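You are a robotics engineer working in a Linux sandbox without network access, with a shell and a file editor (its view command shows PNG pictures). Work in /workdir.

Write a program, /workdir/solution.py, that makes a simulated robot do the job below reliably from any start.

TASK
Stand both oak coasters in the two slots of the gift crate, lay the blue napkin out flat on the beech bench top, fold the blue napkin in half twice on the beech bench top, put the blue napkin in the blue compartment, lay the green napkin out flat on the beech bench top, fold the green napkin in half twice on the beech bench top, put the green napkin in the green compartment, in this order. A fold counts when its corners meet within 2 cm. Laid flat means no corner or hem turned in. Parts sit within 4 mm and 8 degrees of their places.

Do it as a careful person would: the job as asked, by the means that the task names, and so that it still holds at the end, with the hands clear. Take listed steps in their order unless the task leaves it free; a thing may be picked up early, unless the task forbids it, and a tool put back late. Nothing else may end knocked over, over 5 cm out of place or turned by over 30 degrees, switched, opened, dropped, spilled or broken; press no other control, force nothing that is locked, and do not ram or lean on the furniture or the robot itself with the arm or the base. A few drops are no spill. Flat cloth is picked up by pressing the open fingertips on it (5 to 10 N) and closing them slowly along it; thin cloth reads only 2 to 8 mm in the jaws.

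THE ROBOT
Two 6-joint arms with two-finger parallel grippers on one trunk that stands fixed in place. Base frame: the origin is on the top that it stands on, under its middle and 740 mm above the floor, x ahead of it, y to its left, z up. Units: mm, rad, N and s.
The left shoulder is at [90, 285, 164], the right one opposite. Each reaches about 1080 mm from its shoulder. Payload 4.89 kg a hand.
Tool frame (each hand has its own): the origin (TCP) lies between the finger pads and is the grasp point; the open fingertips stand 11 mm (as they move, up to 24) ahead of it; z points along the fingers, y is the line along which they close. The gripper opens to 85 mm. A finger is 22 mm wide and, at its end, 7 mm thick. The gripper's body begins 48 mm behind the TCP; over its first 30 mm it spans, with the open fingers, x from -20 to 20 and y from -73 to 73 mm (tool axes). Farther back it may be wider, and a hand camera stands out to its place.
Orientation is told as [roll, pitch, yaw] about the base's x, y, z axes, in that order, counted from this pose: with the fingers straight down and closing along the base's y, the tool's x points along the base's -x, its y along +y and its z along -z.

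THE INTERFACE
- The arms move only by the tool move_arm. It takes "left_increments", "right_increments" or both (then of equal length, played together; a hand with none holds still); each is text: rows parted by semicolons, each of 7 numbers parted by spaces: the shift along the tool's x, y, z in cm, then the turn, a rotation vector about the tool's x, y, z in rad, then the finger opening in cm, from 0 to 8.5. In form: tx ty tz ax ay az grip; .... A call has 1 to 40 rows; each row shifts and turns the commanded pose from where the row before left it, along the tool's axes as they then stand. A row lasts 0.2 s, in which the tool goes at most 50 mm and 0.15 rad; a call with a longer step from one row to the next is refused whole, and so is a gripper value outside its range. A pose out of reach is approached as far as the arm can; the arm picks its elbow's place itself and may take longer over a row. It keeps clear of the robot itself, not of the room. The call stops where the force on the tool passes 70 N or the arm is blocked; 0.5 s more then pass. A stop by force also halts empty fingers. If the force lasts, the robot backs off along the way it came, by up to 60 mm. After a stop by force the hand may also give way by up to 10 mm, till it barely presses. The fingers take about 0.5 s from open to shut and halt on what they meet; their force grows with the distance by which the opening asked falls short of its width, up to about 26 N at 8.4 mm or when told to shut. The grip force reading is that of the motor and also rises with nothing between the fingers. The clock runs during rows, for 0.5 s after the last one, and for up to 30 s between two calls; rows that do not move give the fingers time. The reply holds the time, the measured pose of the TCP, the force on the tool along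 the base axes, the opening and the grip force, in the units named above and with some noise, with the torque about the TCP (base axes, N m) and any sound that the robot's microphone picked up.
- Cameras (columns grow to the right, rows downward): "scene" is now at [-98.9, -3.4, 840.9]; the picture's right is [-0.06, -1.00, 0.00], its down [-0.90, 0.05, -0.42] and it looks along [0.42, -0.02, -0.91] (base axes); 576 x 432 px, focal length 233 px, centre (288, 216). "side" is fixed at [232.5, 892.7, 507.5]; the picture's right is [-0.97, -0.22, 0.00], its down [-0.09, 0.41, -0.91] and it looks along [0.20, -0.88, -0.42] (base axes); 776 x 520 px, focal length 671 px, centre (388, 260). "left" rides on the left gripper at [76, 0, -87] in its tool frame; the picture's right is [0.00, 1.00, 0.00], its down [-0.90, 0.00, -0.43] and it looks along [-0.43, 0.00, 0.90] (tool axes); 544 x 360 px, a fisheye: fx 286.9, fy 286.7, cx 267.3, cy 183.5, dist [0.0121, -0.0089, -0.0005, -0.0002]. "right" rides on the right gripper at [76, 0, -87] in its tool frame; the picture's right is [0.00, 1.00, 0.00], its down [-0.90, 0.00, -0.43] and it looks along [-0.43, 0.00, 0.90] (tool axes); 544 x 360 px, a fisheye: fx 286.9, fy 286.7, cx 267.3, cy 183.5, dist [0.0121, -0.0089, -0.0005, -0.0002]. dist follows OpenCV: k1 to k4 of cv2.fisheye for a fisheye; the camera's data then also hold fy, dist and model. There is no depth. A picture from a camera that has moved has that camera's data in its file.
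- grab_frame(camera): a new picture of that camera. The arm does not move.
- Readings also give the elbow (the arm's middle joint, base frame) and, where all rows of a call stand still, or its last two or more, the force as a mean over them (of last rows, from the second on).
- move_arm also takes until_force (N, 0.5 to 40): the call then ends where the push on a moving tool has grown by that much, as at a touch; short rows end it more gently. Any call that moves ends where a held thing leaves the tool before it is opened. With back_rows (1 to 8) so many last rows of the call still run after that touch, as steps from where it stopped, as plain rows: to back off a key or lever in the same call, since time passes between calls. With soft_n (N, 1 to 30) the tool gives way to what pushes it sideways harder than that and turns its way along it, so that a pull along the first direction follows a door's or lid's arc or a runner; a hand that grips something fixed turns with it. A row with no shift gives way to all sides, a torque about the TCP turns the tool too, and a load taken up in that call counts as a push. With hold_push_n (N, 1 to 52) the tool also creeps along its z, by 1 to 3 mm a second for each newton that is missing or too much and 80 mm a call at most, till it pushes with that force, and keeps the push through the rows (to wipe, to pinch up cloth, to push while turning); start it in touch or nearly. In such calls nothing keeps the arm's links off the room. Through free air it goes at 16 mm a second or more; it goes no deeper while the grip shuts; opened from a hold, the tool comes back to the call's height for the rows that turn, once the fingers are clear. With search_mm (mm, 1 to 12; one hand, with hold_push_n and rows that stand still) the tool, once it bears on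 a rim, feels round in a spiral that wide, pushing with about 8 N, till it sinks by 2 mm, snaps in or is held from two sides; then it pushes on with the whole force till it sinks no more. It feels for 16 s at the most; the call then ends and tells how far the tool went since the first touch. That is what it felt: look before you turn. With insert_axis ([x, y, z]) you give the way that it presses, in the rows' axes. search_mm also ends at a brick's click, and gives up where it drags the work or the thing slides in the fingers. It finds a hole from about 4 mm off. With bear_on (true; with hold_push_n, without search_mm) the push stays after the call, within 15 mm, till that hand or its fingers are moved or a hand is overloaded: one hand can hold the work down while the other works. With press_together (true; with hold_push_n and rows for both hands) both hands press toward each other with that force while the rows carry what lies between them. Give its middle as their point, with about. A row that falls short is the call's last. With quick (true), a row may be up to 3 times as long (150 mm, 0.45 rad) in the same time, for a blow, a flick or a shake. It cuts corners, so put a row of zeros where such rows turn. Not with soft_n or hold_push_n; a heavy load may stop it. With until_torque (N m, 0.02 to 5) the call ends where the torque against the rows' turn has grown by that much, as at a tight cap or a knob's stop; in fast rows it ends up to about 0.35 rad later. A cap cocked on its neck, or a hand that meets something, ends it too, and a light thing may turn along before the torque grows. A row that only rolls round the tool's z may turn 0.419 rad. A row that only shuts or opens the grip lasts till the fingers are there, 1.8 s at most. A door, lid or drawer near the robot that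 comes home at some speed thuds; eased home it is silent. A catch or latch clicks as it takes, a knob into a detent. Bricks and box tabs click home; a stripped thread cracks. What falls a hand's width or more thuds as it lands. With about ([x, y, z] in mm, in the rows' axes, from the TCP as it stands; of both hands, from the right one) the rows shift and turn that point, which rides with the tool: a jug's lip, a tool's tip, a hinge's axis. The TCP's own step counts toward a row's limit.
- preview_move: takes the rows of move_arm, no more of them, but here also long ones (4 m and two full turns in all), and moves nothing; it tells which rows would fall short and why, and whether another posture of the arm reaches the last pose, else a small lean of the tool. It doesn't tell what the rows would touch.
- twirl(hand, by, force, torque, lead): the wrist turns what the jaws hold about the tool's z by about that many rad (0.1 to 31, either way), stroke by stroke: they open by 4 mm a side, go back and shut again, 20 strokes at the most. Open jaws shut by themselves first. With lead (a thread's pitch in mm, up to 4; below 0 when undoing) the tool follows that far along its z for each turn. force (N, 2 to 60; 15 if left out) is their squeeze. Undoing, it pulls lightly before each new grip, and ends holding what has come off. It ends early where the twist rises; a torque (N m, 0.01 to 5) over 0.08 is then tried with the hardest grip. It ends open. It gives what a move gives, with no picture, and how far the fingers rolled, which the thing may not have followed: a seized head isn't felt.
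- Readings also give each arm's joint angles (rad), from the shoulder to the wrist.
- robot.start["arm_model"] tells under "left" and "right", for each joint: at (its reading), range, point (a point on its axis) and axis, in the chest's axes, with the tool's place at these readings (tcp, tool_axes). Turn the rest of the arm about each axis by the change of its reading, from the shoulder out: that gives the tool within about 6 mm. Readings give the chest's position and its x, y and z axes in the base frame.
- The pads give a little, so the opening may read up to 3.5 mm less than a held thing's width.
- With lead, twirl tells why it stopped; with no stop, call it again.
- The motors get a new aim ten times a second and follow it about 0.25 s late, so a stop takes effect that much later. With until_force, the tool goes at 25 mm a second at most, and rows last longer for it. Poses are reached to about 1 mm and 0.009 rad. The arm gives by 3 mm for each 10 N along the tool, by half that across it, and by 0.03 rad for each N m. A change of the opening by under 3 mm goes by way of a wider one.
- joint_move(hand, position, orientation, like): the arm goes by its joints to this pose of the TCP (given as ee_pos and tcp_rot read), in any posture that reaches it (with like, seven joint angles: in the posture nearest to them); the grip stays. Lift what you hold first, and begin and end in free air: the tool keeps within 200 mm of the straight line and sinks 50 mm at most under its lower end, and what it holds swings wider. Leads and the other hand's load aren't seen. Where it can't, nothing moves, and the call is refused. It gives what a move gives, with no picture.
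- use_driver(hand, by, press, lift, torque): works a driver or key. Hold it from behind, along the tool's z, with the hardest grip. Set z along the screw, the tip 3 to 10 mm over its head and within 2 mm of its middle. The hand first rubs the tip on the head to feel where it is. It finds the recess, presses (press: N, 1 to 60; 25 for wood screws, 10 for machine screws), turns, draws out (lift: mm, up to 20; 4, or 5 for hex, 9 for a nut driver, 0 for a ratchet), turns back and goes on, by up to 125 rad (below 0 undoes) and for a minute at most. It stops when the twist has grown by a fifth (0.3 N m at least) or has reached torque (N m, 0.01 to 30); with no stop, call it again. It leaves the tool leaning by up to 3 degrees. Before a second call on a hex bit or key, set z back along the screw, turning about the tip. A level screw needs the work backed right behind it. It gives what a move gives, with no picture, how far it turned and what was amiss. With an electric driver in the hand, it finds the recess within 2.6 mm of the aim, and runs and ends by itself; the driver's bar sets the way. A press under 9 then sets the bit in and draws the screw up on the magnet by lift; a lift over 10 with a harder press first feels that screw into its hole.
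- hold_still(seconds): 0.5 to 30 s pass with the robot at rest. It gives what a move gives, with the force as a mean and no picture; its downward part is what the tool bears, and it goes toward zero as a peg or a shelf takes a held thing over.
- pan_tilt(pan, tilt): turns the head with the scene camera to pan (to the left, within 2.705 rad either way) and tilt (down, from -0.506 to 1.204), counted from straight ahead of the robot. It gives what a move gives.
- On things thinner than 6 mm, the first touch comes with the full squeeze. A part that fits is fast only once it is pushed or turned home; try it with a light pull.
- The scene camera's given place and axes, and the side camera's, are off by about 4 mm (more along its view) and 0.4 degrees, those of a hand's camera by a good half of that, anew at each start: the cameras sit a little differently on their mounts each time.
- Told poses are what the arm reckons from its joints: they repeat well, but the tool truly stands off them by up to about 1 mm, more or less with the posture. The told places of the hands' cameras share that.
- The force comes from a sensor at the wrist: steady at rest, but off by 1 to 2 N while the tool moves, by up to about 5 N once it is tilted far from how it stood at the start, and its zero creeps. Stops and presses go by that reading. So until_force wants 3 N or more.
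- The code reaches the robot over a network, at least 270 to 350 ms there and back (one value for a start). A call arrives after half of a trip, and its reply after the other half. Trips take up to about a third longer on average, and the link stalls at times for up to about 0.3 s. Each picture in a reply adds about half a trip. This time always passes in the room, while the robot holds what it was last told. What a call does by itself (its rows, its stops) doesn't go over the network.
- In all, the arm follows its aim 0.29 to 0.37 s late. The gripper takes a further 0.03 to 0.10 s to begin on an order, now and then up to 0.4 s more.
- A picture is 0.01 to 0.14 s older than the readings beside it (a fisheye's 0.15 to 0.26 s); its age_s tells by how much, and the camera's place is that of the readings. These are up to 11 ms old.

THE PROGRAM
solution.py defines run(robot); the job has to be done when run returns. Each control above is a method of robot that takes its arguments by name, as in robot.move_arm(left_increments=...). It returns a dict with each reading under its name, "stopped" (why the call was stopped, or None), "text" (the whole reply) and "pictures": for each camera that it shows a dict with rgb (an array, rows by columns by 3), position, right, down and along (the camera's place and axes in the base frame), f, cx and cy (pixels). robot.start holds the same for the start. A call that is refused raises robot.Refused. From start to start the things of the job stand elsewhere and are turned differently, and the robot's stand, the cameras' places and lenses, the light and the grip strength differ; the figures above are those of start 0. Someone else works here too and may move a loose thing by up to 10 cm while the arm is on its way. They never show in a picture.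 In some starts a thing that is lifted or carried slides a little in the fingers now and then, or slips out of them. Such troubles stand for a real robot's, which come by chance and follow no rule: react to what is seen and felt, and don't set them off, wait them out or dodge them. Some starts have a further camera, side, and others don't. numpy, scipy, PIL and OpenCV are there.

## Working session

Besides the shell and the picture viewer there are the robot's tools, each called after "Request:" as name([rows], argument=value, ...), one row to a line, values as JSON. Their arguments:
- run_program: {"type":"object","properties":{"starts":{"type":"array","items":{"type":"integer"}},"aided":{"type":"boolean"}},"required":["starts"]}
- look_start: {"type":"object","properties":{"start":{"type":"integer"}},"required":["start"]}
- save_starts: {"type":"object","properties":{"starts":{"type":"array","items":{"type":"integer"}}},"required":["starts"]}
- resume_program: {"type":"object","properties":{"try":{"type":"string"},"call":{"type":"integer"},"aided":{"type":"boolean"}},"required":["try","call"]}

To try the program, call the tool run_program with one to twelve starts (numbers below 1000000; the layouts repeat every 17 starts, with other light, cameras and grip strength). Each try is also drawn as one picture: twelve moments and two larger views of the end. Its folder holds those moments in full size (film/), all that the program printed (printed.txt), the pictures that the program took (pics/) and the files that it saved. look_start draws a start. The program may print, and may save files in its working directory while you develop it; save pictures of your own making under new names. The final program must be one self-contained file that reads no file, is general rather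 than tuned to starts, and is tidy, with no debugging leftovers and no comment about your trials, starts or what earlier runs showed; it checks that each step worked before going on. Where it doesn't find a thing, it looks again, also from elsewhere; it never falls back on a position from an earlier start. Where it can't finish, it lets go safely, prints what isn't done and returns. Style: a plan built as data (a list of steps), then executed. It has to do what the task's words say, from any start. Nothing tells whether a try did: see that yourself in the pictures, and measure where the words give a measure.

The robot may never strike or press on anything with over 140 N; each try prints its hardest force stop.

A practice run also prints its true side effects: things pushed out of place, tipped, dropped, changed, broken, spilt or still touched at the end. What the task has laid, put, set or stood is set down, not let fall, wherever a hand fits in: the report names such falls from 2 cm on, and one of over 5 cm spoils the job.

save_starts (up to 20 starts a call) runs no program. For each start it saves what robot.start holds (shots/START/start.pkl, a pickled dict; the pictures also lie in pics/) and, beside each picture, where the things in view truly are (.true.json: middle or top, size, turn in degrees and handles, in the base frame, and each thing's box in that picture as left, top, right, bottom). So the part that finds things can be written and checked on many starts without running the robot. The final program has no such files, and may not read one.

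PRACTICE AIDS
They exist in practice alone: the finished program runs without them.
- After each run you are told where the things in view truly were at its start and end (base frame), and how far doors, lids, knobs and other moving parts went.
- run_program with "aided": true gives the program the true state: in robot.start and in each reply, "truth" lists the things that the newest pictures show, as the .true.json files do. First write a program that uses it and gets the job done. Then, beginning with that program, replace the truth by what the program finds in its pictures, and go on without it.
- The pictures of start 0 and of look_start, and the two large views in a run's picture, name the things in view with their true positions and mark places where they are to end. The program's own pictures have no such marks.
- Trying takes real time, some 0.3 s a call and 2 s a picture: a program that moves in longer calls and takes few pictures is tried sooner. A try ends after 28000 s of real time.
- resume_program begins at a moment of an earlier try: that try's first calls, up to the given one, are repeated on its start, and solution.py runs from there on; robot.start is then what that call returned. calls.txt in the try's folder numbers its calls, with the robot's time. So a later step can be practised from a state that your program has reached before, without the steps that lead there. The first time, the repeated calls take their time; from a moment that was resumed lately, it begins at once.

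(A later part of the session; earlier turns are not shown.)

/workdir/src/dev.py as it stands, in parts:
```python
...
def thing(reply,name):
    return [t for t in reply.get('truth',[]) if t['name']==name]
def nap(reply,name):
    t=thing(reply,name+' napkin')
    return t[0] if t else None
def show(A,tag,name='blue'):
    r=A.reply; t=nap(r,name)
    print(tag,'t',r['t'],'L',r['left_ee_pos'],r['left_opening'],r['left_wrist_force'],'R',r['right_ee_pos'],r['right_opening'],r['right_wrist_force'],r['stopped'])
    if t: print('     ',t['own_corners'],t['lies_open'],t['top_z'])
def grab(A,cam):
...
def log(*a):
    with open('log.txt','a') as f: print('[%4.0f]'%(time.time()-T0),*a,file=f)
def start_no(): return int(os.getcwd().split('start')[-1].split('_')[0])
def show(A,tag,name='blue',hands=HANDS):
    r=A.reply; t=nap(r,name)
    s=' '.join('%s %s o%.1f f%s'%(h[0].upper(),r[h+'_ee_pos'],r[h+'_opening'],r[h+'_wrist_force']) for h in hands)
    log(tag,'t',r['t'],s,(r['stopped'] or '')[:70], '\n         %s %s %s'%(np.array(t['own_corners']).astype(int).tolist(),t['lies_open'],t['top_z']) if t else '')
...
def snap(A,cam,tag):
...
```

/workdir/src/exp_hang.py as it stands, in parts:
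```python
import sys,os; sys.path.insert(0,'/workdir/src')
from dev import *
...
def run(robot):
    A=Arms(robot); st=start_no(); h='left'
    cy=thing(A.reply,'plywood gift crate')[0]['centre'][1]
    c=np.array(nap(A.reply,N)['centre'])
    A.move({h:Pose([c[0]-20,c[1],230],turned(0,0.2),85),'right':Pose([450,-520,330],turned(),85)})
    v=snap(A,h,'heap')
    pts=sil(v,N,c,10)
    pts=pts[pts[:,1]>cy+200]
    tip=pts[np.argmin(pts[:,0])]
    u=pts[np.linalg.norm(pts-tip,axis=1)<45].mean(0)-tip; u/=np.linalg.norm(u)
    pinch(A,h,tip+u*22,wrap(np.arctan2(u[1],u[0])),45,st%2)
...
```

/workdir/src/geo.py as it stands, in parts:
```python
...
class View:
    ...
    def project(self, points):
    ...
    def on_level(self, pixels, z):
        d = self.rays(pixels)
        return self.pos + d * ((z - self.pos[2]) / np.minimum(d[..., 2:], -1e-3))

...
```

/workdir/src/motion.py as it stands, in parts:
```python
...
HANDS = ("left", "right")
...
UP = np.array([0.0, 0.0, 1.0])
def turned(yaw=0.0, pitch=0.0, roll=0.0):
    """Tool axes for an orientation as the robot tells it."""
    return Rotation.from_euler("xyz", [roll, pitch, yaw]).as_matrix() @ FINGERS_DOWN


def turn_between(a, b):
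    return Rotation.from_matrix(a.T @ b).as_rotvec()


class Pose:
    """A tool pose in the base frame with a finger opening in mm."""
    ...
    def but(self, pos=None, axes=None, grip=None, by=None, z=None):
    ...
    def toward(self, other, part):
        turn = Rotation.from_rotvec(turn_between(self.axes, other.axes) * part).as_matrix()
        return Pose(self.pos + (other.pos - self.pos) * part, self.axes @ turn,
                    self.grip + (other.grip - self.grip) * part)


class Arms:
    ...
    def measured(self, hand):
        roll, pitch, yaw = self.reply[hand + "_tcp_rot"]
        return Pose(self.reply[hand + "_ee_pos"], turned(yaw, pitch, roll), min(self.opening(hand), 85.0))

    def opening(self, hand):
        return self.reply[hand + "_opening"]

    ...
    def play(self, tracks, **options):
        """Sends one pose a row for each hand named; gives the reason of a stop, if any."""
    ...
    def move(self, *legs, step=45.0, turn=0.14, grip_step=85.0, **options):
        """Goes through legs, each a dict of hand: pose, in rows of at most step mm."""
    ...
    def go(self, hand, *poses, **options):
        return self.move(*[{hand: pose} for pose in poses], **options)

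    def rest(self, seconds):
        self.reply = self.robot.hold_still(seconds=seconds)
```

```bash
cd /workdir; cat > src/sight.py <<'E'
import cv2
import numpy as np
from geo import *
from motion import *

SIDE = 240.0


def unit(v):
    return v / max(np.linalg.norm(v), 1e-9)


def heading(angle):
    return np.array([np.cos(angle), np.sin(angle)])


def bearing(v):
    return float(np.arctan2(v[1], v[0]))


def cross(a, b):
    return a[..., 0] * b[..., 1] - a[..., 1] * b[..., 0]


def nearest_angle(angle, middle, period=2 * np.pi):
    return (angle - middle + period / 2) % period - period / 2 + middle


def colour_mask(view, colour, zoom=2):
    """Where a picture, enlarged by zoom, shows blue or green."""
    smooth = cv2.GaussianBlur(view.rgb.astype(np.float32), (0, 0), 0.7)
    r, g, b = cv2.split(cv2.resize(smooth, None, fx=zoom, fy=zoom, interpolation=cv2.INTER_LINEAR))
    if colour == "blue":
        mask = (b > 1.1 * r + 4) & (b > 1.03 * g + 2)
    else:
        mask = (g > r + 2) & (g > 1.12 * b + 3)
    return cv2.morphologyEx(mask.astype(np.uint8), cv2.MORPH_OPEN, np.ones((3, 3), np.uint8))


class Corner:
    """A convex corner of an outline: its tip, the way inward, its angle and how far it is from a crisp one."""

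    def __init__(self, index, tip, inward, angle, flaw):
        self.index, self.tip, self.inward, self.angle, self.flaw = index, tip, inward, angle, flaw

    def doubt(self):
        return abs(np.degrees(self.angle) - 88) / 12 + self.flaw / 2.5


class Outline:
    """The edge of a cloth on the bench, counter-clockwise in steps of 2 mm."""

    def __init__(self, points):
        if cross(points, np.roll(points, -1, 0)).sum() < 0:
            points = points[::-1]
        ring = np.vstack([points, points[:1]])
        for _ in range(2):
            ring[:-1] = (np.roll(ring[:-1], 1, 0) + ring[:-1] + np.roll(ring[:-1], -1, 0)) / 3
            ring[-1] = ring[0]
        way = np.r_[0, np.cumsum(np.linalg.norm(np.diff(ring, axis=0), axis=1))]
        marks = np.arange(0, way[-1], 2.0)
        self.points = np.stack([np.interp(marks, way, ring[:, k]) for k in range(2)], 1)
        moments = cv2.moments(self.points.astype(np.float32))
        self.area = moments["m00"]
        self.middle = np.array([moments["m10"], moments["m01"]]) / max(self.area, 1e-9)

    def stretch(self, first, last):
        count = len(self.points)
        return self.points[(first + np.arange((last - first) % count + 1)) % count]

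    def depth(self, point):
        """How far a point lies inside (negative: outside)."""
        return cv2.pointPolygonTest(self.points.astype(np.float32), (float(point[0]), float(point[1])), True)

    def corners(self, reach=16):
        p, count = self.points, len(self.points)
        back, on = np.roll(p, 9, 0) - p, np.roll(p, -9, 0) - p
        angles = np.arctan2(cross(on, back), (on * back).sum(1)) % (2 * np.pi)
        found = []
        for i in np.nonzero(angles < np.radians(145))[0]:
            if angles[i] > angles[np.arange(i - 8, i + 9) % count].min():
                continue
            arms = [fit_line(self.stretch(i - reach, i - 3)[::-1]), fit_line(self.stretch(i + 3, i + reach))]
            (a, u, rough_a), (b, v, rough_b) = arms
            if abs(cross(u, v)) < 0.2:
                continue
            meet = a + u * cross(b - a, v) / cross(u, v)
            blunt = np.linalg.norm(self.stretch(i - 4, i + 4) - meet, axis=1).min()
            found.append(Corner(i, meet if blunt < 6 else p[i], unit(u + v), np.arccos(np.clip(u @ v, -1, 1)),
                                max(blunt - 2, 0) + 2 * (rough_a + rough_b)))
        return found

    def hems(self):
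        """Pairs of corners that a whole straight hem joins, the surest first."""
        corners, pairs = self.corners(), []
        for a in corners:
            for b in corners:
                length = np.linalg.norm(b.tip - a.tip)
                if a is b or not SIDE - 30 < length < SIDE + 15:
                    continue
                along = (b.tip - a.tip) / length
                bow = np.abs(cross(along, self.stretch(a.index, b.index) - a.tip)).max()
                doubt = a.doubt() + b.doubt() + bow / 8 + abs(length - SIDE) / 10
                pairs.append((doubt, a, b))
        return sorted(pairs, key=lambda pair: pair[0])


def fit_line(points):
    """A point on the best line, its direction from first to last point, and the scatter about it."""
    middle = points.mean(0)
    _, spread, axes = np.linalg.svd(points - middle, full_matrices=False)
    return middle, axes[0] * np.sign(axes[0] @ (points[-1] - points[0]) + 1e-9), spread[1] / np.sqrt(len(points))


def patches(view, colour, z, smallest=2500):
    """Outlines of all patches of a colour, taken to lie at height z."""
    contours, _ = cv2.findContours(colour_mask(view, colour), cv2.RETR_EXTERNAL, cv2.CHAIN_APPROX_NONE)
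    found = []
    for contour in contours:
        if len(contour) > 40:
            points = view.on_level((contour[:, 0] - 0.5) / 2, z)[:, :2]
            if np.abs(points).max() < 1200:
                found.append(Outline(points))
    return [outline for outline in found if outline.area > smallest]


def hanging_mask(view, colour, hold):
    """The patch of a colour that hangs under the point hold."""
    mask = colour_mask(view, colour, zoom=1)
    count, labels = cv2.connectedComponents(mask)
    side, drop = np.meshgrid(np.arange(-45, 46, 5.0), np.arange(10, 150, 5.0))
    across = unit(np.cross(hold - view.pos, UP))
    probes = np.round(view.project(hold + side.reshape(-1, 1) * across - drop.reshape(-1, 1) * UP)).astype(int)
    probes = probes[(probes >= 0).all(1) & (probes < mask.shape[::-1]).all(1)]
    votes = np.bincount(labels[probes[:, 1], probes[:, 0]], minlength=count)
    votes[0] = 0
    return (labels == votes.argmax()).astype(np.uint8) if votes.max() > 20 else None


def hanging_length(view, mask, hold):
    rows, columns = np.nonzero(mask)
    rays = view.rays(np.stack([columns, rows], 1))
    ahead = unit((hold - view.pos) * [1, 1, 0])
    return hold[2] - (view.pos[2] + rays[:, 2] * ((hold - view.pos) @ ahead) / (rays @ ahead)).min()


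def carve(shots, length):
    """Points that all silhouettes allow, from the hold and in axes that turn with the holding hand."""
    span = np.arange(-140, 141, 4.0)
    grid = np.stack(np.meshgrid(span, span, -np.arange(length - 140, length + 41, 4.0), indexing="ij"), -1)
    points = grid.reshape(-1, 3)
    for view, mask, hold, yaw in shots:
        wide = cv2.dilate(mask, cv2.getStructuringElement(cv2.MORPH_RECT, (9, 3)))
        spin = Rotation.from_euler("z", yaw).as_matrix()
        pixels = np.round(view.project(hold + points @ spin.T)).astype(int)
        pixels = np.clip(pixels, 0, np.array(mask.shape[::-1]) - 1)
        points = points[wide[pixels[:, 1], pixels[:, 0]] > 0]
    return points
E
cat > src/cloth.py <<'E'
import numpy as np
from sight import *
from dev import log, show, snap, nap, thing

OUTWARD = {"left": 1.0, "right": -1.0}
OTHER = {"left": "right", "right": "left"}
TIP = 24.0
VAR = {}


def tip_ahead(opening):
    """How far the fingertips stand ahead of the TCP."""
    return np.sqrt(56.8 ** 2 - (opening / 2 - 5.4) ** 2) - 32.0


def yaw_of(pose):
    return bearing(-pose.axes[:, 0])


def eased(count):
    t = np.linspace(0, 1, count + 1)[1:]
    return t * t * (3 - 2 * t)


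class Hands(Arms):
    def yaw(self, hand):
        """The tool's yaw, unwrapped to lie within the wrist's range."""
        return nearest_angle(yaw_of(self.aim[hand]), self.mid_yaw(hand, self.aim[hand].pos))

    @staticmethod
    def mid_yaw(hand, pos):
        """The yaw at which the last wrist joint is in the middle of its range, with the tool upright at pos."""
        out = OUTWARD[hand]
        reach = np.array(pos[:2]) - [60.0, 420.0 * out]
        return bearing(reach) + out * np.arcsin(min(127.0 / np.linalg.norm(reach), 1.0))

    def glide(self, goals, yaws=None, step=45.0, turn=0.14, via=None, **options):
        """One move that starts and ends gently; yaws gives the way round for tools that turn far."""
        tracks = self.tracks(goals, yaws, step, turn)
        return self.play(tracks, **options)

    def tracks(self, goals, yaws=None, step=45.0, turn=0.14, start=None):
        start = start or self.aim
        spins, count = {}, 2
        for hand, goal in goals.items():
            first = nearest_angle(yaw_of(start[hand]), self.mid_yaw(hand, start[hand].pos))
            last = nearest_angle(yaw_of(goal), self.mid_yaw(hand, goal.pos))
            level = goal.but(axes=Rotation.from_euler("z", first - last).as_matrix() @ goal.axes)
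            spins[hand] = (level, last - first)
            angle = np.hypot(last - first, np.linalg.norm(turn_between(start[hand].axes, level.axes)))
            count = max(count, np.linalg.norm(goal.pos - start[hand].pos) / step, angle / turn)
        parts = ramp(count)
        return {hand: [spun(start[hand].toward(level, t), spin * t) for t in parts]
                for hand, (level, spin) in spins.items()}

    def route(self, *legs, step=45.0, turn=0.14, **options):
        hands = [hand for hand in HANDS if any(hand in leg for leg in legs)]
        last, whole = dict(self.aim), {hand: [] for hand in hands}
        for leg in legs:
            part = self.tracks({hand: leg.get(hand, last[hand]) for hand in hands}, None, step, turn, last)
            for hand in hands:
                whole[hand] += part[hand]
                last[hand] = part[hand][-1]
        return self.play(whole, **options)


def spun(pose, angle):
    return pose.but(axes=Rotation.from_euler("z", angle).as_matrix() @ pose.axes)


def ramp(rows):
    """Parts of a way, for a move that speeds up and slows down and needs so many rows at full speed."""
    speeds = np.ones(int(np.ceil(rows)) + 1)
    speeds[[0, -1]] = 0.5
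    return np.cumsum(speeds) / speeds.sum()


class Napkin:
    def __init__(self, arms, colour, crate_y):
        self.arms, self.colour, self.crate_y = arms, colour, crate_y
        self.y0 = 0.3 * crate_y

    def say(self, tag, hands=HANDS):
        show(self.arms, tag, self.colour, hands)

    def parked(self, hand):
        return Pose([330, 290 * OUTWARD[hand], 300], turned(-0.8 * OUTWARD[hand]), 85)

    def survey(self, hand, tag, z=2.0, height=270):
        arms = self.arms
        arms.route({hand: Pose([300, self.y0, height], turned(0, 0.3), 85), OTHER[hand]: self.parked(OTHER[hand])})
        view = snap(arms, hand, tag)
        found = [o for o in patches(view, self.colour, z) if o.middle[0] < 390 and abs(o.middle[1] - self.y0) < 280]
        self.say(tag, [hand])
        return max(found, key=lambda o: o.area) if found else None

    def pinch(self, grips, opening=45.0, slide=0.0):
        """Grips: hand -> (point on the bench, direction inward along which the fingers close, yaw)."""
        arms = self.arms
        near = {h: Pose([*p, tip_ahead(opening) + 4], turned(yaw), opening) for h, (p, _, yaw) in grips.items()}
        arms.route({h: pose.but(z=min(max(arms.aim[h].pos[2], 100), 140)) for h, pose in near.items()},
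                   {h: pose.but(z=pose.pos[2] + 12) for h, pose in near.items()})
        self.say("near", grips)
        mode = VAR.get("pinch", 0)
        gaps = np.linspace(opening, 0, 7)
        def track(h, sink):
            rows = []
            for i, gap in enumerate(gaps):
                shift = np.r_[grips[h][1] * slide * (opening - gap) / 2, 0] + near[h].axes[:, 0] * (1.2 * (i % 2) if mode != 2 else 0)
                rows.append(near[h].but(grip=gap, by=shift, z=tip_ahead(gap) + sink))
            return rows + [rows[-1].but(by=near[h].axes[:, 0] * 1.2), rows[-1]]
        if mode == 0:
            arms.play({h: [near[h].but(z=near[h].pos[2] + 5), near[h], near[h].but(z=near[h].pos[2] - 3), track(h, -1.0)[0]] + track(h, -1.0)[1:] for h in near})
        else:
            arms.move({h: pose.but(z=pose.pos[2] - 2) for h, pose in near.items()}, step=7)
            if mode == 1:
                arms.play({h: track(h, 2.0) for h in near}, hold_push_n=7)
            else:
                arms.play({h: [track(h, 2.0)[k] for k in (0, 0, 3, 6)] for h in near}, hold_push_n=7)
        self.say("pinched mode %d" % mode, grips)
        return all(arms.opening(h) > 0.3 for h in grips)

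    def pick(self, hand, outline):
        """Pinches the most corner-like tip of the outline."""
        best = None
        for corner in outline.corners():
            for rank, (inset, turn) in enumerate([(15, np.pi / 2), (20, 0.0)]):
                point = corner.tip + corner.inward * inset
                yaw = nearest_angle(bearing(corner.inward) + turn, self.arms.mid_yaw(hand, point), np.pi)
                axes = turned(yaw)
                feet = [point + axes[:2, 0] * a + axes[:2, 1] * b for a in (-12, 12) for b in (-31, 31)]
                clear = min(max(abs(f[0] - 475) - 90, abs(f[1] - self.crate_y) - 198) for f in feet)
                if clear < 5 or np.linalg.norm(point - [60, 420 * OUTWARD[hand]]) < 265:
                    continue
                cost = corner.doubt() + 0.5 * rank
                if best is None or cost < best[0]:
                    best = (cost, point, corner.inward, yaw)
        log("pick", best)
        return self.pinch({hand: best[1:]})

    def hang_place(self, holder):
        return np.array([345.0, 160.0 * OUTWARD[holder]])

    def lookout(self, taker):
        place = self.hang_place(OTHER[taker])
        yaw = -1.08 * OUTWARD[taker]
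        return Pose([*(place - 165 * heading(yaw)), 265], turned(yaw, -1.15), 85)

    def fingertips(self, hand):
        pose = self.arms.measured(hand)
        return pose.pos + pose.axes[:, 2] * TIP

    def hang(self, holder):
        """Holds the napkin up in front of the other hand."""
        arms, taker = self.arms, OTHER[holder]
        now, place = arms.aim[holder], self.hang_place(holder)
        yaw = np.clip(arms.yaw(holder), arms.mid_yaw(holder, place) - 2.7, arms.mid_yaw(holder, place) + 2.7)
        high = Pose([*place, 530], turned(yaw), 0)
        look = self.lookout(taker)
        half = Pose((self.parked(taker).pos + look.pos) / 2 + [60, -60 * OUTWARD[taker], 0], turned(yaw_of(look), -0.5), 85)
        if now.pos[2] < 200:
            arms.route({holder: now.but(z=380), taker: half}, {holder: high, taker: look})
        else:
            arms.route({holder: high, taker: look})
        self.say("hang")

    def scan(self, holder):
        arms, taker = self.arms, OTHER[holder]
        shots, length = [], None
        first, middle = arms.yaw(holder), arms.mid_yaw(holder, arms.aim[holder].pos)
        way = 1.0 if first < middle else -1.0
        for k in range(4):
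            if k:
                z = (185 if length > 285 else 230) + length + TIP
                arms.route({holder: arms.aim[holder].but(z=z, axes=turned(first + way * k * np.pi / 4))}, turn=0.145, step=30)
            else:
                arms.rest(0.8)
            view = snap(arms, taker, "scan%d" % k)
            hold = self.fingertips(holder)
            mask = hanging_mask(view, self.colour, hold)
            if mask is None:
                return None
            if length is None:
                length = hanging_length(view, mask, hold)
            shots.append((view, mask, hold, yaw_of(arms.measured(holder))))
        return carve(shots, length)

    def take(self, holder, body, rise, bite):
        """The other hand takes the hanging napkin by its edge, so far above its lowest tip."""
        arms, taker = self.arms, OTHER[holder]
        low = body[:, 2].min()
        tip = body[body[:, 2] < low + 6]
        tip = tip[np.linalg.norm(tip - tip[tip[:, 2].argmin()], axis=1) < 25].mean(0)
        cut = body[(np.abs(body[:, 2] - low - rise) < 4.5) & (np.linalg.norm(body[:, :2] - tip[:2], axis=1) < 1.3 * rise + 15), :2]
        upper = body[(np.abs(body[:, 2] - low - max(rise, 40)) < 4.5) & (np.linalg.norm(body[:, :2] - tip[:2], axis=1) < 1.3 * max(rise, 40) + 15), :2]
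        _, axis, _ = fit_line(upper)
        spine = tip[:2] * (1 + rise / low)
        look = self.lookout(taker)
        ahead = heading(yaw_of(look))
        middle, now = arms.mid_yaw(holder, arms.aim[holder].pos), arms.yaw(holder)
        options = []
        for out in (axis, -axis):
            reach = (cut - spine) @ out
            edge = cut[reach > reach.max() - bite].mean(0)
            edge += out * (reach.max() - 4 - (edge - spine) @ out)
            yaw = nearest_angle(bearing(-ahead) - bearing(out), middle)
            cost = abs(yaw - now) * 8 - (min(reach.max(), 65) if rise > 40 else 0) + 1000 * (abs(yaw - middle) > 2.9)
            options.append((cost, yaw, edge - out * bite, reach.max()))
        _, yaw, spot, reach = min(options, key=lambda o: o[0])
        log("take: length %.0f tip" % -low, tip, "reach", [o[3] for o in options], "spot", spot, "yaw %.2f" % yaw)
        t = nap(arms.reply, self.colour)
        log("   true corners in holder frame", ((np.array(t["own_corners"]) - self.fingertips(holder)) @ Rotation.from_euler("z", now).as_matrix()).round().tolist())
        hold = arms.aim[holder].but(axes=turned(yaw))
        target = hold.pos - TIP * UP + Rotation.from_euler("z", yaw).as_matrix() @ np.r_[spot, low + rise]
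        grip = look.but(pos=target - look.axes[:, 2] * (TIP - 4))
        ready = grip.but(pos=look.pos + (grip.pos - look.pos) - np.r_[ahead, 0] * ((grip.pos - look.pos)[:2] @ ahead))
        arms.route({holder: hold, taker: ready})
        arms.route({taker: grip}, step=25)
        snap(arms, taker, "reach")
        arms.go(taker, grip.but(grip=0))
        self.say("taken")
        return arms.opening(taker) > 0.3

    def spread(self, holder, slack, z):
        """Brings both hands level, the napkin hanging between them."""
        arms, taker = self.arms, OTHER[holder]
        a, b = self.fingertips(holder), self.fingertips(taker)
        length = np.linalg.norm(a - b) - slack
        swing = -np.pi / 2 * OUTWARD[taker] - yaw_of(self.lookout(taker))
        middle = arms.mid_yaw(holder, [250, length / 2 * OUTWARD[holder]])
        yaw = np.clip(arms.yaw(holder) + swing, middle - 2.6, middle + 2.6)
        ends = {holder: Pose([260, self.y0 + length / 2 * OUTWARD[holder], z], turned(yaw), 0),
                taker: Pose([260, self.y0 + length / 2 * OUTWARD[taker], z], turned(-np.pi / 2 * OUTWARD[taker]), 0)}
        tracks = arms.tracks(ends, step=35, turn=0.12)
        arms.play(tracks)
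        self.say("spread %.0f" % length)
        return length

    def hand_over(self, holder):
        arms, taker = self.arms, OTHER[holder]
        self.spread(holder, 70, 400)
        now = arms.aim[holder]
        arms.route({holder: now.but(grip=70, by=[0, 0, 3])}, {holder: now.but(grip=85, by=[0, 90 * OUTWARD[holder], 40])})
        self.say("let go")
        look, now = self.lookout(holder), arms.aim[holder]
        place = self.hang_place(taker)
        arms.route({taker: arms.aim[taker].but(pos=[*place, 530]), holder: Pose([340, 120 * OUTWARD[holder], 300], turned(yaw_of(look), -0.3), 85)})

    def lay(self, drop, start, end):
        """Draws the napkin that hangs from both hands toward the robot on to the bench, and lets go."""
        arms = self.arms
        def at(x, z, grip=0):
            return {h: arms.aim[h].but(pos=[x, arms.aim[h].pos[1], z + TIP], grip=grip) for h in HANDS}
        arms.route(at(start, drop + 45), step=35)
        self.say("curtain")
        snap(arms, "scene", "curtain")
        arms.move(at(start - 15, drop + 5), at(start - 70, drop - 20), at(end + 25, 35), at(end, 8), step=18)
        self.say("down")
        arms.move(at(end - 3, 9, 30), at(end - 6, 10, 40), at(end - 30, 12, 40), at(end - 30, 40, 40), step=10)
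        arms.route(at(end, 130, 60))

    def shake_out(self, hand, outline):
        arms = self.arms
        if not self.pick(hand, outline):
            arms.route({hand: arms.aim[hand].but(z=150, grip=85)})
            return False
        for turn in range(3):
            self.hang(hand)
            body = self.scan(hand)
            if body is None or not len(body):
                log("LOST")
                return False
            by_corner = -body[:, 2].min() > 285 or turn == 2
            if not self.take(hand, body, 75 if by_corner else 22, 25 if by_corner else 30):
                log("MISSED")
                arms.route({OTHER[hand]: self.lookout(OTHER[hand])})
                continue
            if by_corner:
                self.spread(hand, 5, 300)
                self.lay(195, 365, 115)
                return True
            self.hand_over(hand)
            hand = OTHER[hand]
        return False

    def hem_grips(self, a, b, inset=16.0, depth=12.0):
        along = unit(b - a)
        inward = np.array([-along[1], along[0]])
        ends = sorted([(a, along), (b, -along)], key=lambda e: -e[0][1])
        return {h: (tip + way * inset + inward * depth, inward, bearing(way)) for h, (tip, way) in zip(HANDS, ends)}

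    def lay_flat(self, a, b):
        arms = self.arms
        grips = self.hem_grips(a, b)
        if not self.pinch(grips, slide=VAR.get("slide", 0)):
            log("HEM PINCH FAILED")
        for h in HANDS:
            snap(arms, h, "hem")
        span = np.linalg.norm(grips["left"][0] - grips["right"][0])
        lift = {h: arms.aim[h].but(by=np.r_[grips[h][1] * 40, 220]) for h in HANDS}
        arms.route(lift, {h: Pose([300, self.y0 + OUTWARD[h] * span / 2, 330], turned(-np.pi / 2 * OUTWARD[h]), 0) for h in HANDS}, step=35)
        self.lay(SIDE - 25, 385, 120)
E
cat > solution.py <<'E'
import sys,os; sys.path.insert(0,'/workdir/src')
from dev import *
from cloth import *
import traceback
def run(robot):
    A=Hands(robot); st=start_no()
    VAR.update(pinch=st%3,slide=[0,1][st//3%2])
    colour,h=('green','left') if st%4 else ('blue','right')
    log(VAR,colour)
    cy=thing(A.reply,'plywood gift crate')[0]['centre'][1]
    N=Napkin(A,colour,cy)
    c=np.array(nap(A.reply,colour)['centre'])
    A.route({h:Pose([c[0]-20,c[1],230],turned(0,0.2),85),OTHER[h]:N.parked(OTHER[h])})
    v=snap(A,h,'heap')
    o=min(patches(v,colour,8),key=lambda o:np.linalg.norm(o.middle-c[:2]))
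    try:
        N.shake_out(h,o)
        for k in range(2):
            o=N.survey('left','laid%d'%k)
            hems=o.hems()
            log('area %.0f'%o.area,[(round(d,1),a.tip.round().tolist(),b.tip.round().tolist()) for d,a,b in hems])
            hems=[x for x in hems if abs(unit(x[1].tip-x[2].tip)[1])>0.6]
            if k==1 or not hems or hems[0][0]>8: break
            N.lay_flat(hems[0][1].tip,hems[0][2].tip)
    except Exception:
        log(traceback.format_exc())
E
python3 -c "import solution"
```

```text
(no output)
```

Request:
run_program(starts=[0,1,2,3,4,5], aided=true)

```text
start 0: the program ran to its end; ended at 120 s after 57 calls; force stops 0; side effects: none; picture: runs/006_start0/film.png
truly, at the start (base frame, mm): oak coaster middle [540.0, 388.0, 53.0], turned -8.0 degrees; oak coaster middle [548.0, 444.0, 53.0], turned -8.0 degrees; blue napkin middle [455.0, -278.0, 21.0], its own corners [[453.0, -302.0, 1.0], [529.0, -297.0, 2.0], [520.0, -264.0, 9.0], [360.0, -245.0, 1.0]], 23% lying open; beech bench top top [325.0, -25.0, 0.0], turned -90.0 degrees; blue compartment top [475.0, -133.0, 6.0], turned 0.0 degrees; green napkin middle [506.0, 271.0, 20.0], its own corners [[511.0, 256.0, 1.0], [576.0, 297.0, 19.0], [560.0, 266.0, 42.0], [428.0, 247.0, 6.0]], 19% lying open; green compartment top [475.0, 83.0, 6.0], turned 0.0 degrees; light switch rocker middle [735.0, 300.0, 403.0], turned to 7.0 degrees (shut -7.0, open 7.0); coaster holder middle [544.0, 416.0, 12.0], turned -8.0 degrees; plywood gift crate middle [475.0, -25.0, 18.0], turned 0.0 degrees; door lever middle [772.0, 712.0, 281.0], turned to -0.0 degrees (shut 0.0, open 40.0); folded teal t-shirt middle [522.0, -516.0, 30.0], turned -89.0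 degrees; yellow t-shirt middle [270.0, 400.0, 33.0], its own corners (two of the hem, then the upper outer ends) [[306.0, 487.0, 2.0], [178.0, 386.0, 2.0], [253.0, 363.0, 1.0], [357.0, 439.0, 1.0]], the middle of its top edge [317.0, 330.0, 10.0], 21% lying open; folded teal t-shirt middle [525.0, -514.0, 10.0], turned -91.0 degrees
truly, at the end (base frame, mm): oak coaster middle [540.0, 388.0, 53.0], turned -8.0 degrees; oak coaster middle [548.0, 444.0, 53.0], turned -8.0 degrees; blue napkin middle [136.0, -9.0, 14.0], its own corners [[143.0, 102.0, 1.0], [234.0, 12.0, 3.0], [67.0, -72.0, 7.0], [125.0, -54.0, 1.0]], 33% lying open; beech bench top top [325.0, -25.0, 0.0], turned -90.0 degrees; blue compartment top [475.0, -133.0, 6.0], turned 0.0 degrees; green napkin middle [506.0, 271.0, 20.0], its own corners [[511.0, 256.0, 1.0], [576.0, 297.0, 19.0], [560.0, 266.0, 42.0], [428.0, 247.0, 6.0]], 19% lying open; green compartment top [475.0, 83.0, 6.0], turned 0.0 degrees; plywood gift crate middle [475.0, -25.0, 18.0], turned 0.0 degrees; red t-shirt middle [270.0, -451.0, 34.0], its own corners (two of the hem, then the upper outer ends) [[357.0, -486.0, 2.0], [258.0, -359.0, 2.0], [233.0, -434.0, 1.0], [309.0, -537.0, 1.0]], the middle of its top edge [200.0, -497.0, 10.0], 21% lying open; folded teal t-shirt middle [522.0, -516.0, 30.0], turned -89.0 degrees; folded teal t-shirt middle [525.0, -514.0, 10.0], turned -91.0 degrees
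truly, parts that move: light switch rocker turns from -7 (shut) to 7 (open) degrees: 7 at the start, 7 to 7 on the way, 7 at the end; door lever turns from 0 (shut) to 40 (open) degrees: -0 at the start, -0 to -0 on the way, -0 at the end

start 1: the program ran to its end; ended at 94 s after 48 calls; force stops 0; side effects: none; picture: runs/006_start1/film.png
truly, at the start (base frame, mm): oak coaster middle [513.0, 430.0, 53.0], turned -33.0 degrees; oak coaster middle [543.0, 476.0, 53.0], turned -33.0 degrees; blue napkin middle [455.0, -279.0, 21.0], its own corners [[453.0, -302.0, 1.0], [528.0, -297.0, 2.0], [520.0, -264.0, 9.0], [360.0, -245.0, 1.0]], 23% lying open; beech bench top top [325.0, -25.0, 0.0], turned -90.0 degrees; blue compartment top [475.0, -133.0, 6.0], turned 0.0 degrees; green napkin middle [490.0, 257.0, 15.0], its own corners [[489.0, 247.0, 1.0], [571.0, 254.0, 7.0], [597.0, 279.0, 1.0], [371.0, 316.0, 2.0]], 35% lying open; green compartment top [475.0, 83.0, 6.0], turned 0.0 degrees; light switch rocker middle [736.0, 300.0, 403.0], turned to 7.0 degrees (shut -7.0, open 7.0); plywood gift crate middle [475.0, -25.0, 18.0], turned 0.0 degrees; coaster holder middle [528.0, 453.0, 12.0], turned -33.0 degrees; door lever middle [772.0, 711.0, 281.0], turned to -0.0 degrees (shut 0.0, open 40.0); yellow t-shirt middle [271.0, 400.0, 33.0], its own corners (two of the hem, then the upper outer ends) [[306.0, 487.0, 2.0], [179.0, 386.0, 2.0], [253.0, 363.0, 1.0], [357.0, 439.0, 1.0]], the middle of its top edge [317.0, 329.0, 10.0], 21% lying open; folded teal t-shirt middle [522.0, -516.0, 30.0], turned -90.0 degrees; folded teal t-shirt middle [525.0, -514.0, 10.0], turned -91.0 degrees
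truly, at the end (base frame, mm): oak coaster middle [513.0, 430.0, 53.0], turned -33.0 degrees; oak coaster middle [543.0, 476.0, 53.0], turned -33.0 degrees; blue napkin middle [455.0, -279.0, 21.0], its own corners [[453.0, -302.0, 1.0], [528.0, -297.0, 2.0], [520.0, -264.0, 9.0], [360.0, -245.0, 1.0]], 23% lying open; beech bench top top [325.0, -25.0, 0.0], turned -90.0 degrees; blue compartment top [475.0, -133.0, 6.0], turned 0.0 degrees; green napkin middle [356.0, 137.0, 22.0], its own corners [[414.0, 76.0, 7.0], [345.0, 237.0, 1.0], [407.0, 95.0, 23.0], [312.0, 51.0, 1.0]], 29% lying open; green compartment top [475.0, 83.0, 6.0], turned 0.0 degrees; plywood gift crate middle [475.0, -25.0, 18.0], turned 0.0 degrees; red t-shirt middle [270.0, -451.0, 34.0], its own corners (two of the hem, then the upper outer ends) [[357.0, -486.0, 2.0], [258.0, -359.0, 2.0], [233.0, -434.0, 1.0], [309.0, -537.0, 1.0]], the middle of its top edge [200.0, -497.0, 10.0], 21% lying open; folded teal t-shirt middle [522.0, -516.0, 30.0], turned -90.0 degrees; folded teal t-shirt middle [525.0, -514.0, 10.0], turned -91.0 degrees
truly, parts that move: light switch rocker turns from -7 (shut) to 7 (open) degrees: 7 at the start, 7 to 7 on the way, 7 at the end; door lever turns from 0 (shut) to 40 (open) degrees: -0 at the start, -0 to -0 on the way, -0 at the end

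start 2: the program ran to its end; ended at 121 s after 58 calls; force stops 0; side effects: none; picture: runs/006_start2/film.png
truly, at the start (base frame, mm): oak coaster middle [637.0, 383.0, 53.0], turned 27.0 degrees; oak coaster middle [612.0, 433.0, 53.0], turned 27.0 degrees; blue napkin middle [455.0, -279.0, 21.0], its own corners [[453.0, -302.0, 1.0], [528.0, -297.0, 2.0], [520.0, -264.0, 9.0], [360.0, -245.0, 1.0]], 23% lying open; beech bench top top [325.0, -25.0, 0.0], turned -90.0 degrees; blue compartment top [475.0, -133.0, 6.0], turned 0.0 degrees; green napkin middle [486.0, 285.0, 21.0], its own corners [[488.0, 272.0, 1.0], [562.0, 284.0, 2.0], [543.0, 269.0, 22.0], [405.0, 280.0, 2.0]], 19% lying open; green compartment top [475.0, 83.0, 6.0], turned 0.0 degrees; light switch rocker middle [736.0, 300.0, 403.0], turned to 7.0 degrees (shut -7.0, open 7.0); coaster holder middle [625.0, 408.0, 12.0], turned 27.0 degrees; plywood gift crate middle [475.0, -25.0, 18.0], turned 0.0 degrees; door lever middle [772.0, 711.0, 281.0], turned to -0.0 degrees (shut 0.0, open 40.0); folded teal t-shirt middle [522.0, -516.0, 30.0], turned -90.0 degrees; folded teal t-shirt middle [525.0, -514.0, 10.0], turned -91.0 degrees; yellow t-shirt middle [271.0, 400.0, 33.0], its own corners (two of the hem, then the upper outer ends) [[306.0, 487.0, 2.0], [179.0, 386.0, 2.0], [253.0, 363.0, 1.0], [357.0, 439.0, 1.0]], the middle of its top edge [317.0, 329.0, 10.0], 21% lying open
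truly, at the end (base frame, mm): oak coaster middle [637.0, 383.0, 53.0], turned 27.0 degrees; oak coaster middle [612.0, 433.0, 53.0], turned 27.0 degrees; blue napkin middle [455.0, -279.0, 21.0], its own corners [[453.0, -302.0, 1.0], [528.0, -297.0, 2.0], [520.0, -264.0, 9.0], [360.0, -245.0, 1.0]], 23% lying open; beech bench top top [325.0, -25.0, 0.0], turned -90.0 degrees; blue compartment top [475.0, -133.0, 6.0], turned 0.0 degrees; green napkin middle [124.0, -41.0, 9.0], its own corners [[168.0, -48.0, 12.0], [181.0, -167.0, 1.0], [172.0, -139.0, 3.0], [152.0, 96.0, 6.0]], 37% lying open; green compartment top [475.0, 83.0, 6.0], turned 0.0 degrees; plywood gift crate middle [475.0, -25.0, 18.0], turned 0.0 degrees; red t-shirt middle [270.0, -451.0, 34.0], its own corners (two of the hem, then the upper outer ends) [[357.0, -486.0, 2.0], [258.0, -359.0, 2.0], [233.0, -434.0, 1.0], [309.0, -537.0, 1.0]], the middle of its top edge [200.0, -497.0, 10.0], 21% lying open; folded teal t-shirt middle [522.0, -516.0, 30.0], turned -90.0 degrees; folded teal t-shirt middle [525.0, -514.0, 10.0], turned -91.0 degrees
truly, parts that move: light switch rocker turns from -7 (shut) to 7 (open) degrees: 7 at the start, 7 to 7 on the way, 7 at the end; door lever turns from 0 (shut) to 40 (open) degrees: -0 at the start, -0 to -0 on the way, -0 at the end

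start 3: the program ran to its end; ended at 130 s after 57 calls; force stops 0; side effects: none; picture: runs/006_start3/film.png
truly, at the start (base frame, mm): oak coaster middle [473.0, 341.0, 53.0], turned -27.0 degrees; oak coaster middle [498.0, 391.0, 53.0], turned -27.0 degrees; blue napkin middle [455.0, -378.0, 21.0], its own corners [[453.0, -402.0, 1.0], [529.0, -397.0, 2.0], [520.0, -364.0, 9.0], [360.0, -345.0, 1.0]], 23% lying open; beech bench top top [325.0, -125.0, 0.0], turned -90.0 degrees; blue compartment top [475.0, -233.0, 6.0], turned 0.0 degrees; green napkin middle [488.0, 168.0, 20.0], its own corners [[496.0, 161.0, 1.0], [556.0, 159.0, 10.0], [562.0, 140.0, 1.0], [394.0, 210.0, 12.0]], 21% lying open; green compartment top [475.0, -17.0, 6.0], turned 0.0 degrees; light switch rocker middle [735.0, 200.0, 403.0], turned to 7.0 degrees (shut -7.0, open 7.0); folded teal t-shirt middle [522.0, -616.0, 30.0], turned -89.0 degrees; folded teal t-shirt middle [525.0, -614.0, 10.0], turned -91.0 degrees; coaster holder middle [485.0, 366.0, 12.0], turned -27.0 degrees; plywood gift crate middle [475.0, -125.0, 18.0], turned 0.0 degrees; yellow t-shirt middle [270.0, 300.0, 33.0], its own corners (two of the hem, then the upper outer ends) [[306.0, 387.0, 2.0], [179.0, 286.0, 2.0], [253.0, 263.0, 1.0], [357.0, 339.0, 1.0]], the middle of its top edge [317.0, 230.0, 10.0], 21% lying open
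truly, at the end (base frame, mm): oak coaster middle [473.0, 341.0, 53.0], turned -27.0 degrees; oak coaster middle [498.0, 391.0, 53.0], turned -27.0 degrees; blue napkin middle [455.0, -378.0, 21.0], its own corners [[453.0, -402.0, 1.0], [529.0, -397.0, 2.0], [520.0, -364.0, 9.0], [360.0, -345.0, 1.0]], 23% lying open; beech bench top top [325.0, -125.0, 0.0], turned -90.0 degrees; blue compartment top [475.0, -233.0, 6.0], turned 0.0 degrees; green napkin middle [163.0, -37.0, 6.0], its own corners [[285.0, -152.0, 1.0], [283.0, 15.0, 7.0], [111.0, 39.0, 44.0], [138.0, -107.0, 2.0]], 64% lying open; green compartment top [475.0, -17.0, 6.0], turned 0.0 degrees; plywood gift crate middle [475.0, -125.0, 18.0], turned 0.0 degrees; red t-shirt middle [270.0, -551.0, 34.0], its own corners (two of the hem, then the upper outer ends) [[357.0, -586.0, 2.0], [258.0, -459.0, 2.0], [233.0, -534.0, 1.0], [309.0, -637.0, 1.0]], the middle of its top edge [200.0, -597.0, 10.0], 21% lying open; yellow t-shirt middle [270.0, 300.0, 33.0], its own corners (two of the hem, then the upper outer ends) [[306.0, 387.0, 2.0], [179.0, 286.0, 2.0], [253.0, 263.0, 1.0], [357.0, 339.0, 1.0]], the middle of its top edge [317.0, 230.0, 10.0], 21% lying open
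truly, parts that move: light switch rocker turns from -7 (shut) to 7 (open) degrees: 7 at the start, 7 to 7 on the way, 7 at the end

start 4: the program ran to its end; ended at 121 s after 58 calls; force stops 0; side effects: none; picture: runs/006_start4/film.png
truly, at the start (base frame, mm): oak coaster middle [464.0, 424.0, 53.0], turned -15.0 degrees; oak coaster middle [478.0, 478.0, 53.0], turned -15.0 degrees; blue napkin middle [455.0, -278.0, 21.0], its own corners [[453.0, -302.0, 1.0], [529.0, -297.0, 2.0], [520.0, -264.0, 9.0], [360.0, -245.0, 1.0]], 23% lying open; beech bench top top [325.0, -25.0, 0.0], turned -90.0 degrees; blue compartment top [475.0, -133.0, 6.0], turned 0.0 degrees; green napkin middle [470.0, 259.0, 15.0], its own corners [[475.0, 239.0, 1.0], [568.0, 272.0, 12.0], [528.0, 263.0, 48.0], [337.0, 266.0, 1.0]], 31% lying open; green compartment top [475.0, 83.0, 6.0], turned 0.0 degrees; light switch rocker middle [735.0, 300.0, 403.0], turned to 7.0 degrees (shut -7.0, open 7.0); plywood gift crate middle [475.0, -25.0, 18.0], turned 0.0 degrees; coaster holder middle [471.0, 451.0, 12.0], turned -15.0 degrees; yellow t-shirt middle [270.0, 400.0, 33.0], its own corners (two of the hem, then the upper outer ends) [[306.0, 487.0, 2.0], [178.0, 386.0, 2.0], [253.0, 363.0, 1.0], [357.0, 439.0, 1.0]], the middle of its top edge [317.0, 330.0, 10.0], 21% lying open; folded teal t-shirt middle [522.0, -516.0, 30.0], turned -89.0 degrees
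truly, at the end (base frame, mm): oak coaster middle [464.0, 424.0, 53.0], turned -15.0 degrees; oak coaster middle [478.0, 478.0, 53.0], turned -15.0 degrees; blue napkin middle [142.0, 19.0, 12.0], its own corners [[157.0, 109.0, 2.0], [233.0, 77.0, 1.0], [124.0, -104.0, 1.0], [220.0, -52.0, 1.0]], 36% lying open; beech bench top top [325.0, -25.0, 0.0], turned -90.0 degrees; blue compartment top [475.0, -133.0, 6.0], turned 0.0 degrees; green napkin middle [470.0, 259.0, 15.0], its own corners [[475.0, 239.0, 1.0], [568.0, 272.0, 12.0], [528.0, 263.0, 48.0], [337.0, 266.0, 1.0]], 31% lying open; green compartment top [475.0, 83.0, 6.0], turned 0.0 degrees; plywood gift crate middle [475.0, -25.0, 18.0], turned 0.0 degrees; red t-shirt middle [270.0, -451.0, 34.0], its own corners (two of the hem, then the upper outer ends) [[357.0, -486.0, 2.0], [258.0, -359.0, 2.0], [233.0, -434.0, 1.0], [309.0, -537.0, 1.0]], the middle of its top edge [200.0, -497.0, 10.0], 21% lying open; folded teal t-shirt middle [522.0, -516.0, 30.0], turned -89.0 degrees; folded teal t-shirt middle [525.0, -514.0, 10.0], turned -91.0 degrees
truly, parts that move: light switch rocker turns from -7 (shut) to 7 (open) degrees: 7 at the start, 7 to 7 on the way, 7 at the end

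start 5: the program ran to its end; ended at 90 s after 44 calls; force stops 0; side effects: none; picture: runs/006_start5/film.png
truly, at the start (base frame, mm): oak coaster middle [466.0, 464.0, 53.0], turned -16.0 degrees; oak coaster middle [481.0, 518.0, 53.0], turned -16.0 degrees; blue napkin middle [455.0, -229.0, 21.0], its own corners [[453.0, -252.0, 1.0], [528.0, -247.0, 2.0], [520.0, -214.0, 9.0], [360.0, -195.0, 1.0]], 23% lying open; beech bench top top [325.0, 25.0, 0.0], turned -90.0 degrees; blue compartment top [475.0, -83.0, 6.0], turned 0.0 degrees; green napkin middle [491.0, 287.0, 16.0], its own corners [[479.0, 252.0, 1.0], [568.0, 334.0, 1.0], [537.0, 300.0, 23.0], [394.0, 321.0, 1.0]], 29% lying open; green compartment top [475.0, 133.0, 6.0], turned 0.0 degrees; plywood gift crate middle [475.0, 25.0, 18.0], turned 0.0 degrees; yellow t-shirt middle [270.0, 451.0, 33.0], its own corners (two of the hem, then the upper outer ends) [[306.0, 537.0, 2.0], [179.0, 437.0, 2.0], [253.0, 413.0, 1.0], [357.0, 489.0, 1.0]], the middle of its top edge [317.0, 380.0, 11.0], 21% lying open
truly, at the end (base frame, mm): oak coaster middle [466.0, 464.0, 53.0], turned -16.0 degrees; oak coaster middle [481.0, 518.0, 53.0], turned -16.0 degrees; blue napkin middle [455.0, -229.0, 21.0], its own corners [[453.0, -252.0, 1.0], [528.0, -247.0, 2.0], [520.0, -214.0, 9.0], [360.0, -195.0, 1.0]], 23% lying open; beech bench top top [325.0, 25.0, 0.0], turned -90.0 degrees; blue compartment top [475.0, -83.0, 6.0], turned 0.0 degrees; green napkin middle [328.0, 149.0, 25.0], its own corners [[346.0, 79.0, 1.0], [257.0, 137.0, 2.0], [241.0, 141.0, 1.0], [330.0, 144.0, 1.0]], 26% lying open; green compartment top [475.0, 133.0, 6.0], turned 0.0 degrees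; red t-shirt middle [270.0, -401.0, 34.0], its own corners (two of the hem, then the upper outer ends) [[357.0, -436.0, 2.0], [258.0, -309.0, 2.0], [233.0, -384.0, 1.0], [309.0, -487.0, 1.0]], the middle of its top edge [200.0, -447.0, 10.0], 21% lying open; plywood gift crate middle [475.0, 25.0, 18.0], turned 0.0 degrees; folded teal t-shirt middle [522.0, -466.0, 30.0], turned -90.0 degrees; folded teal t-shirt middle [525.0, -464.0, 10.0], turned -91.0 degrees
truly, parts that move: light switch rocker turns from -7 (shut) to 7 (open) degrees: 7 at the start, 7 to 7 on the way, 7 at the end
```

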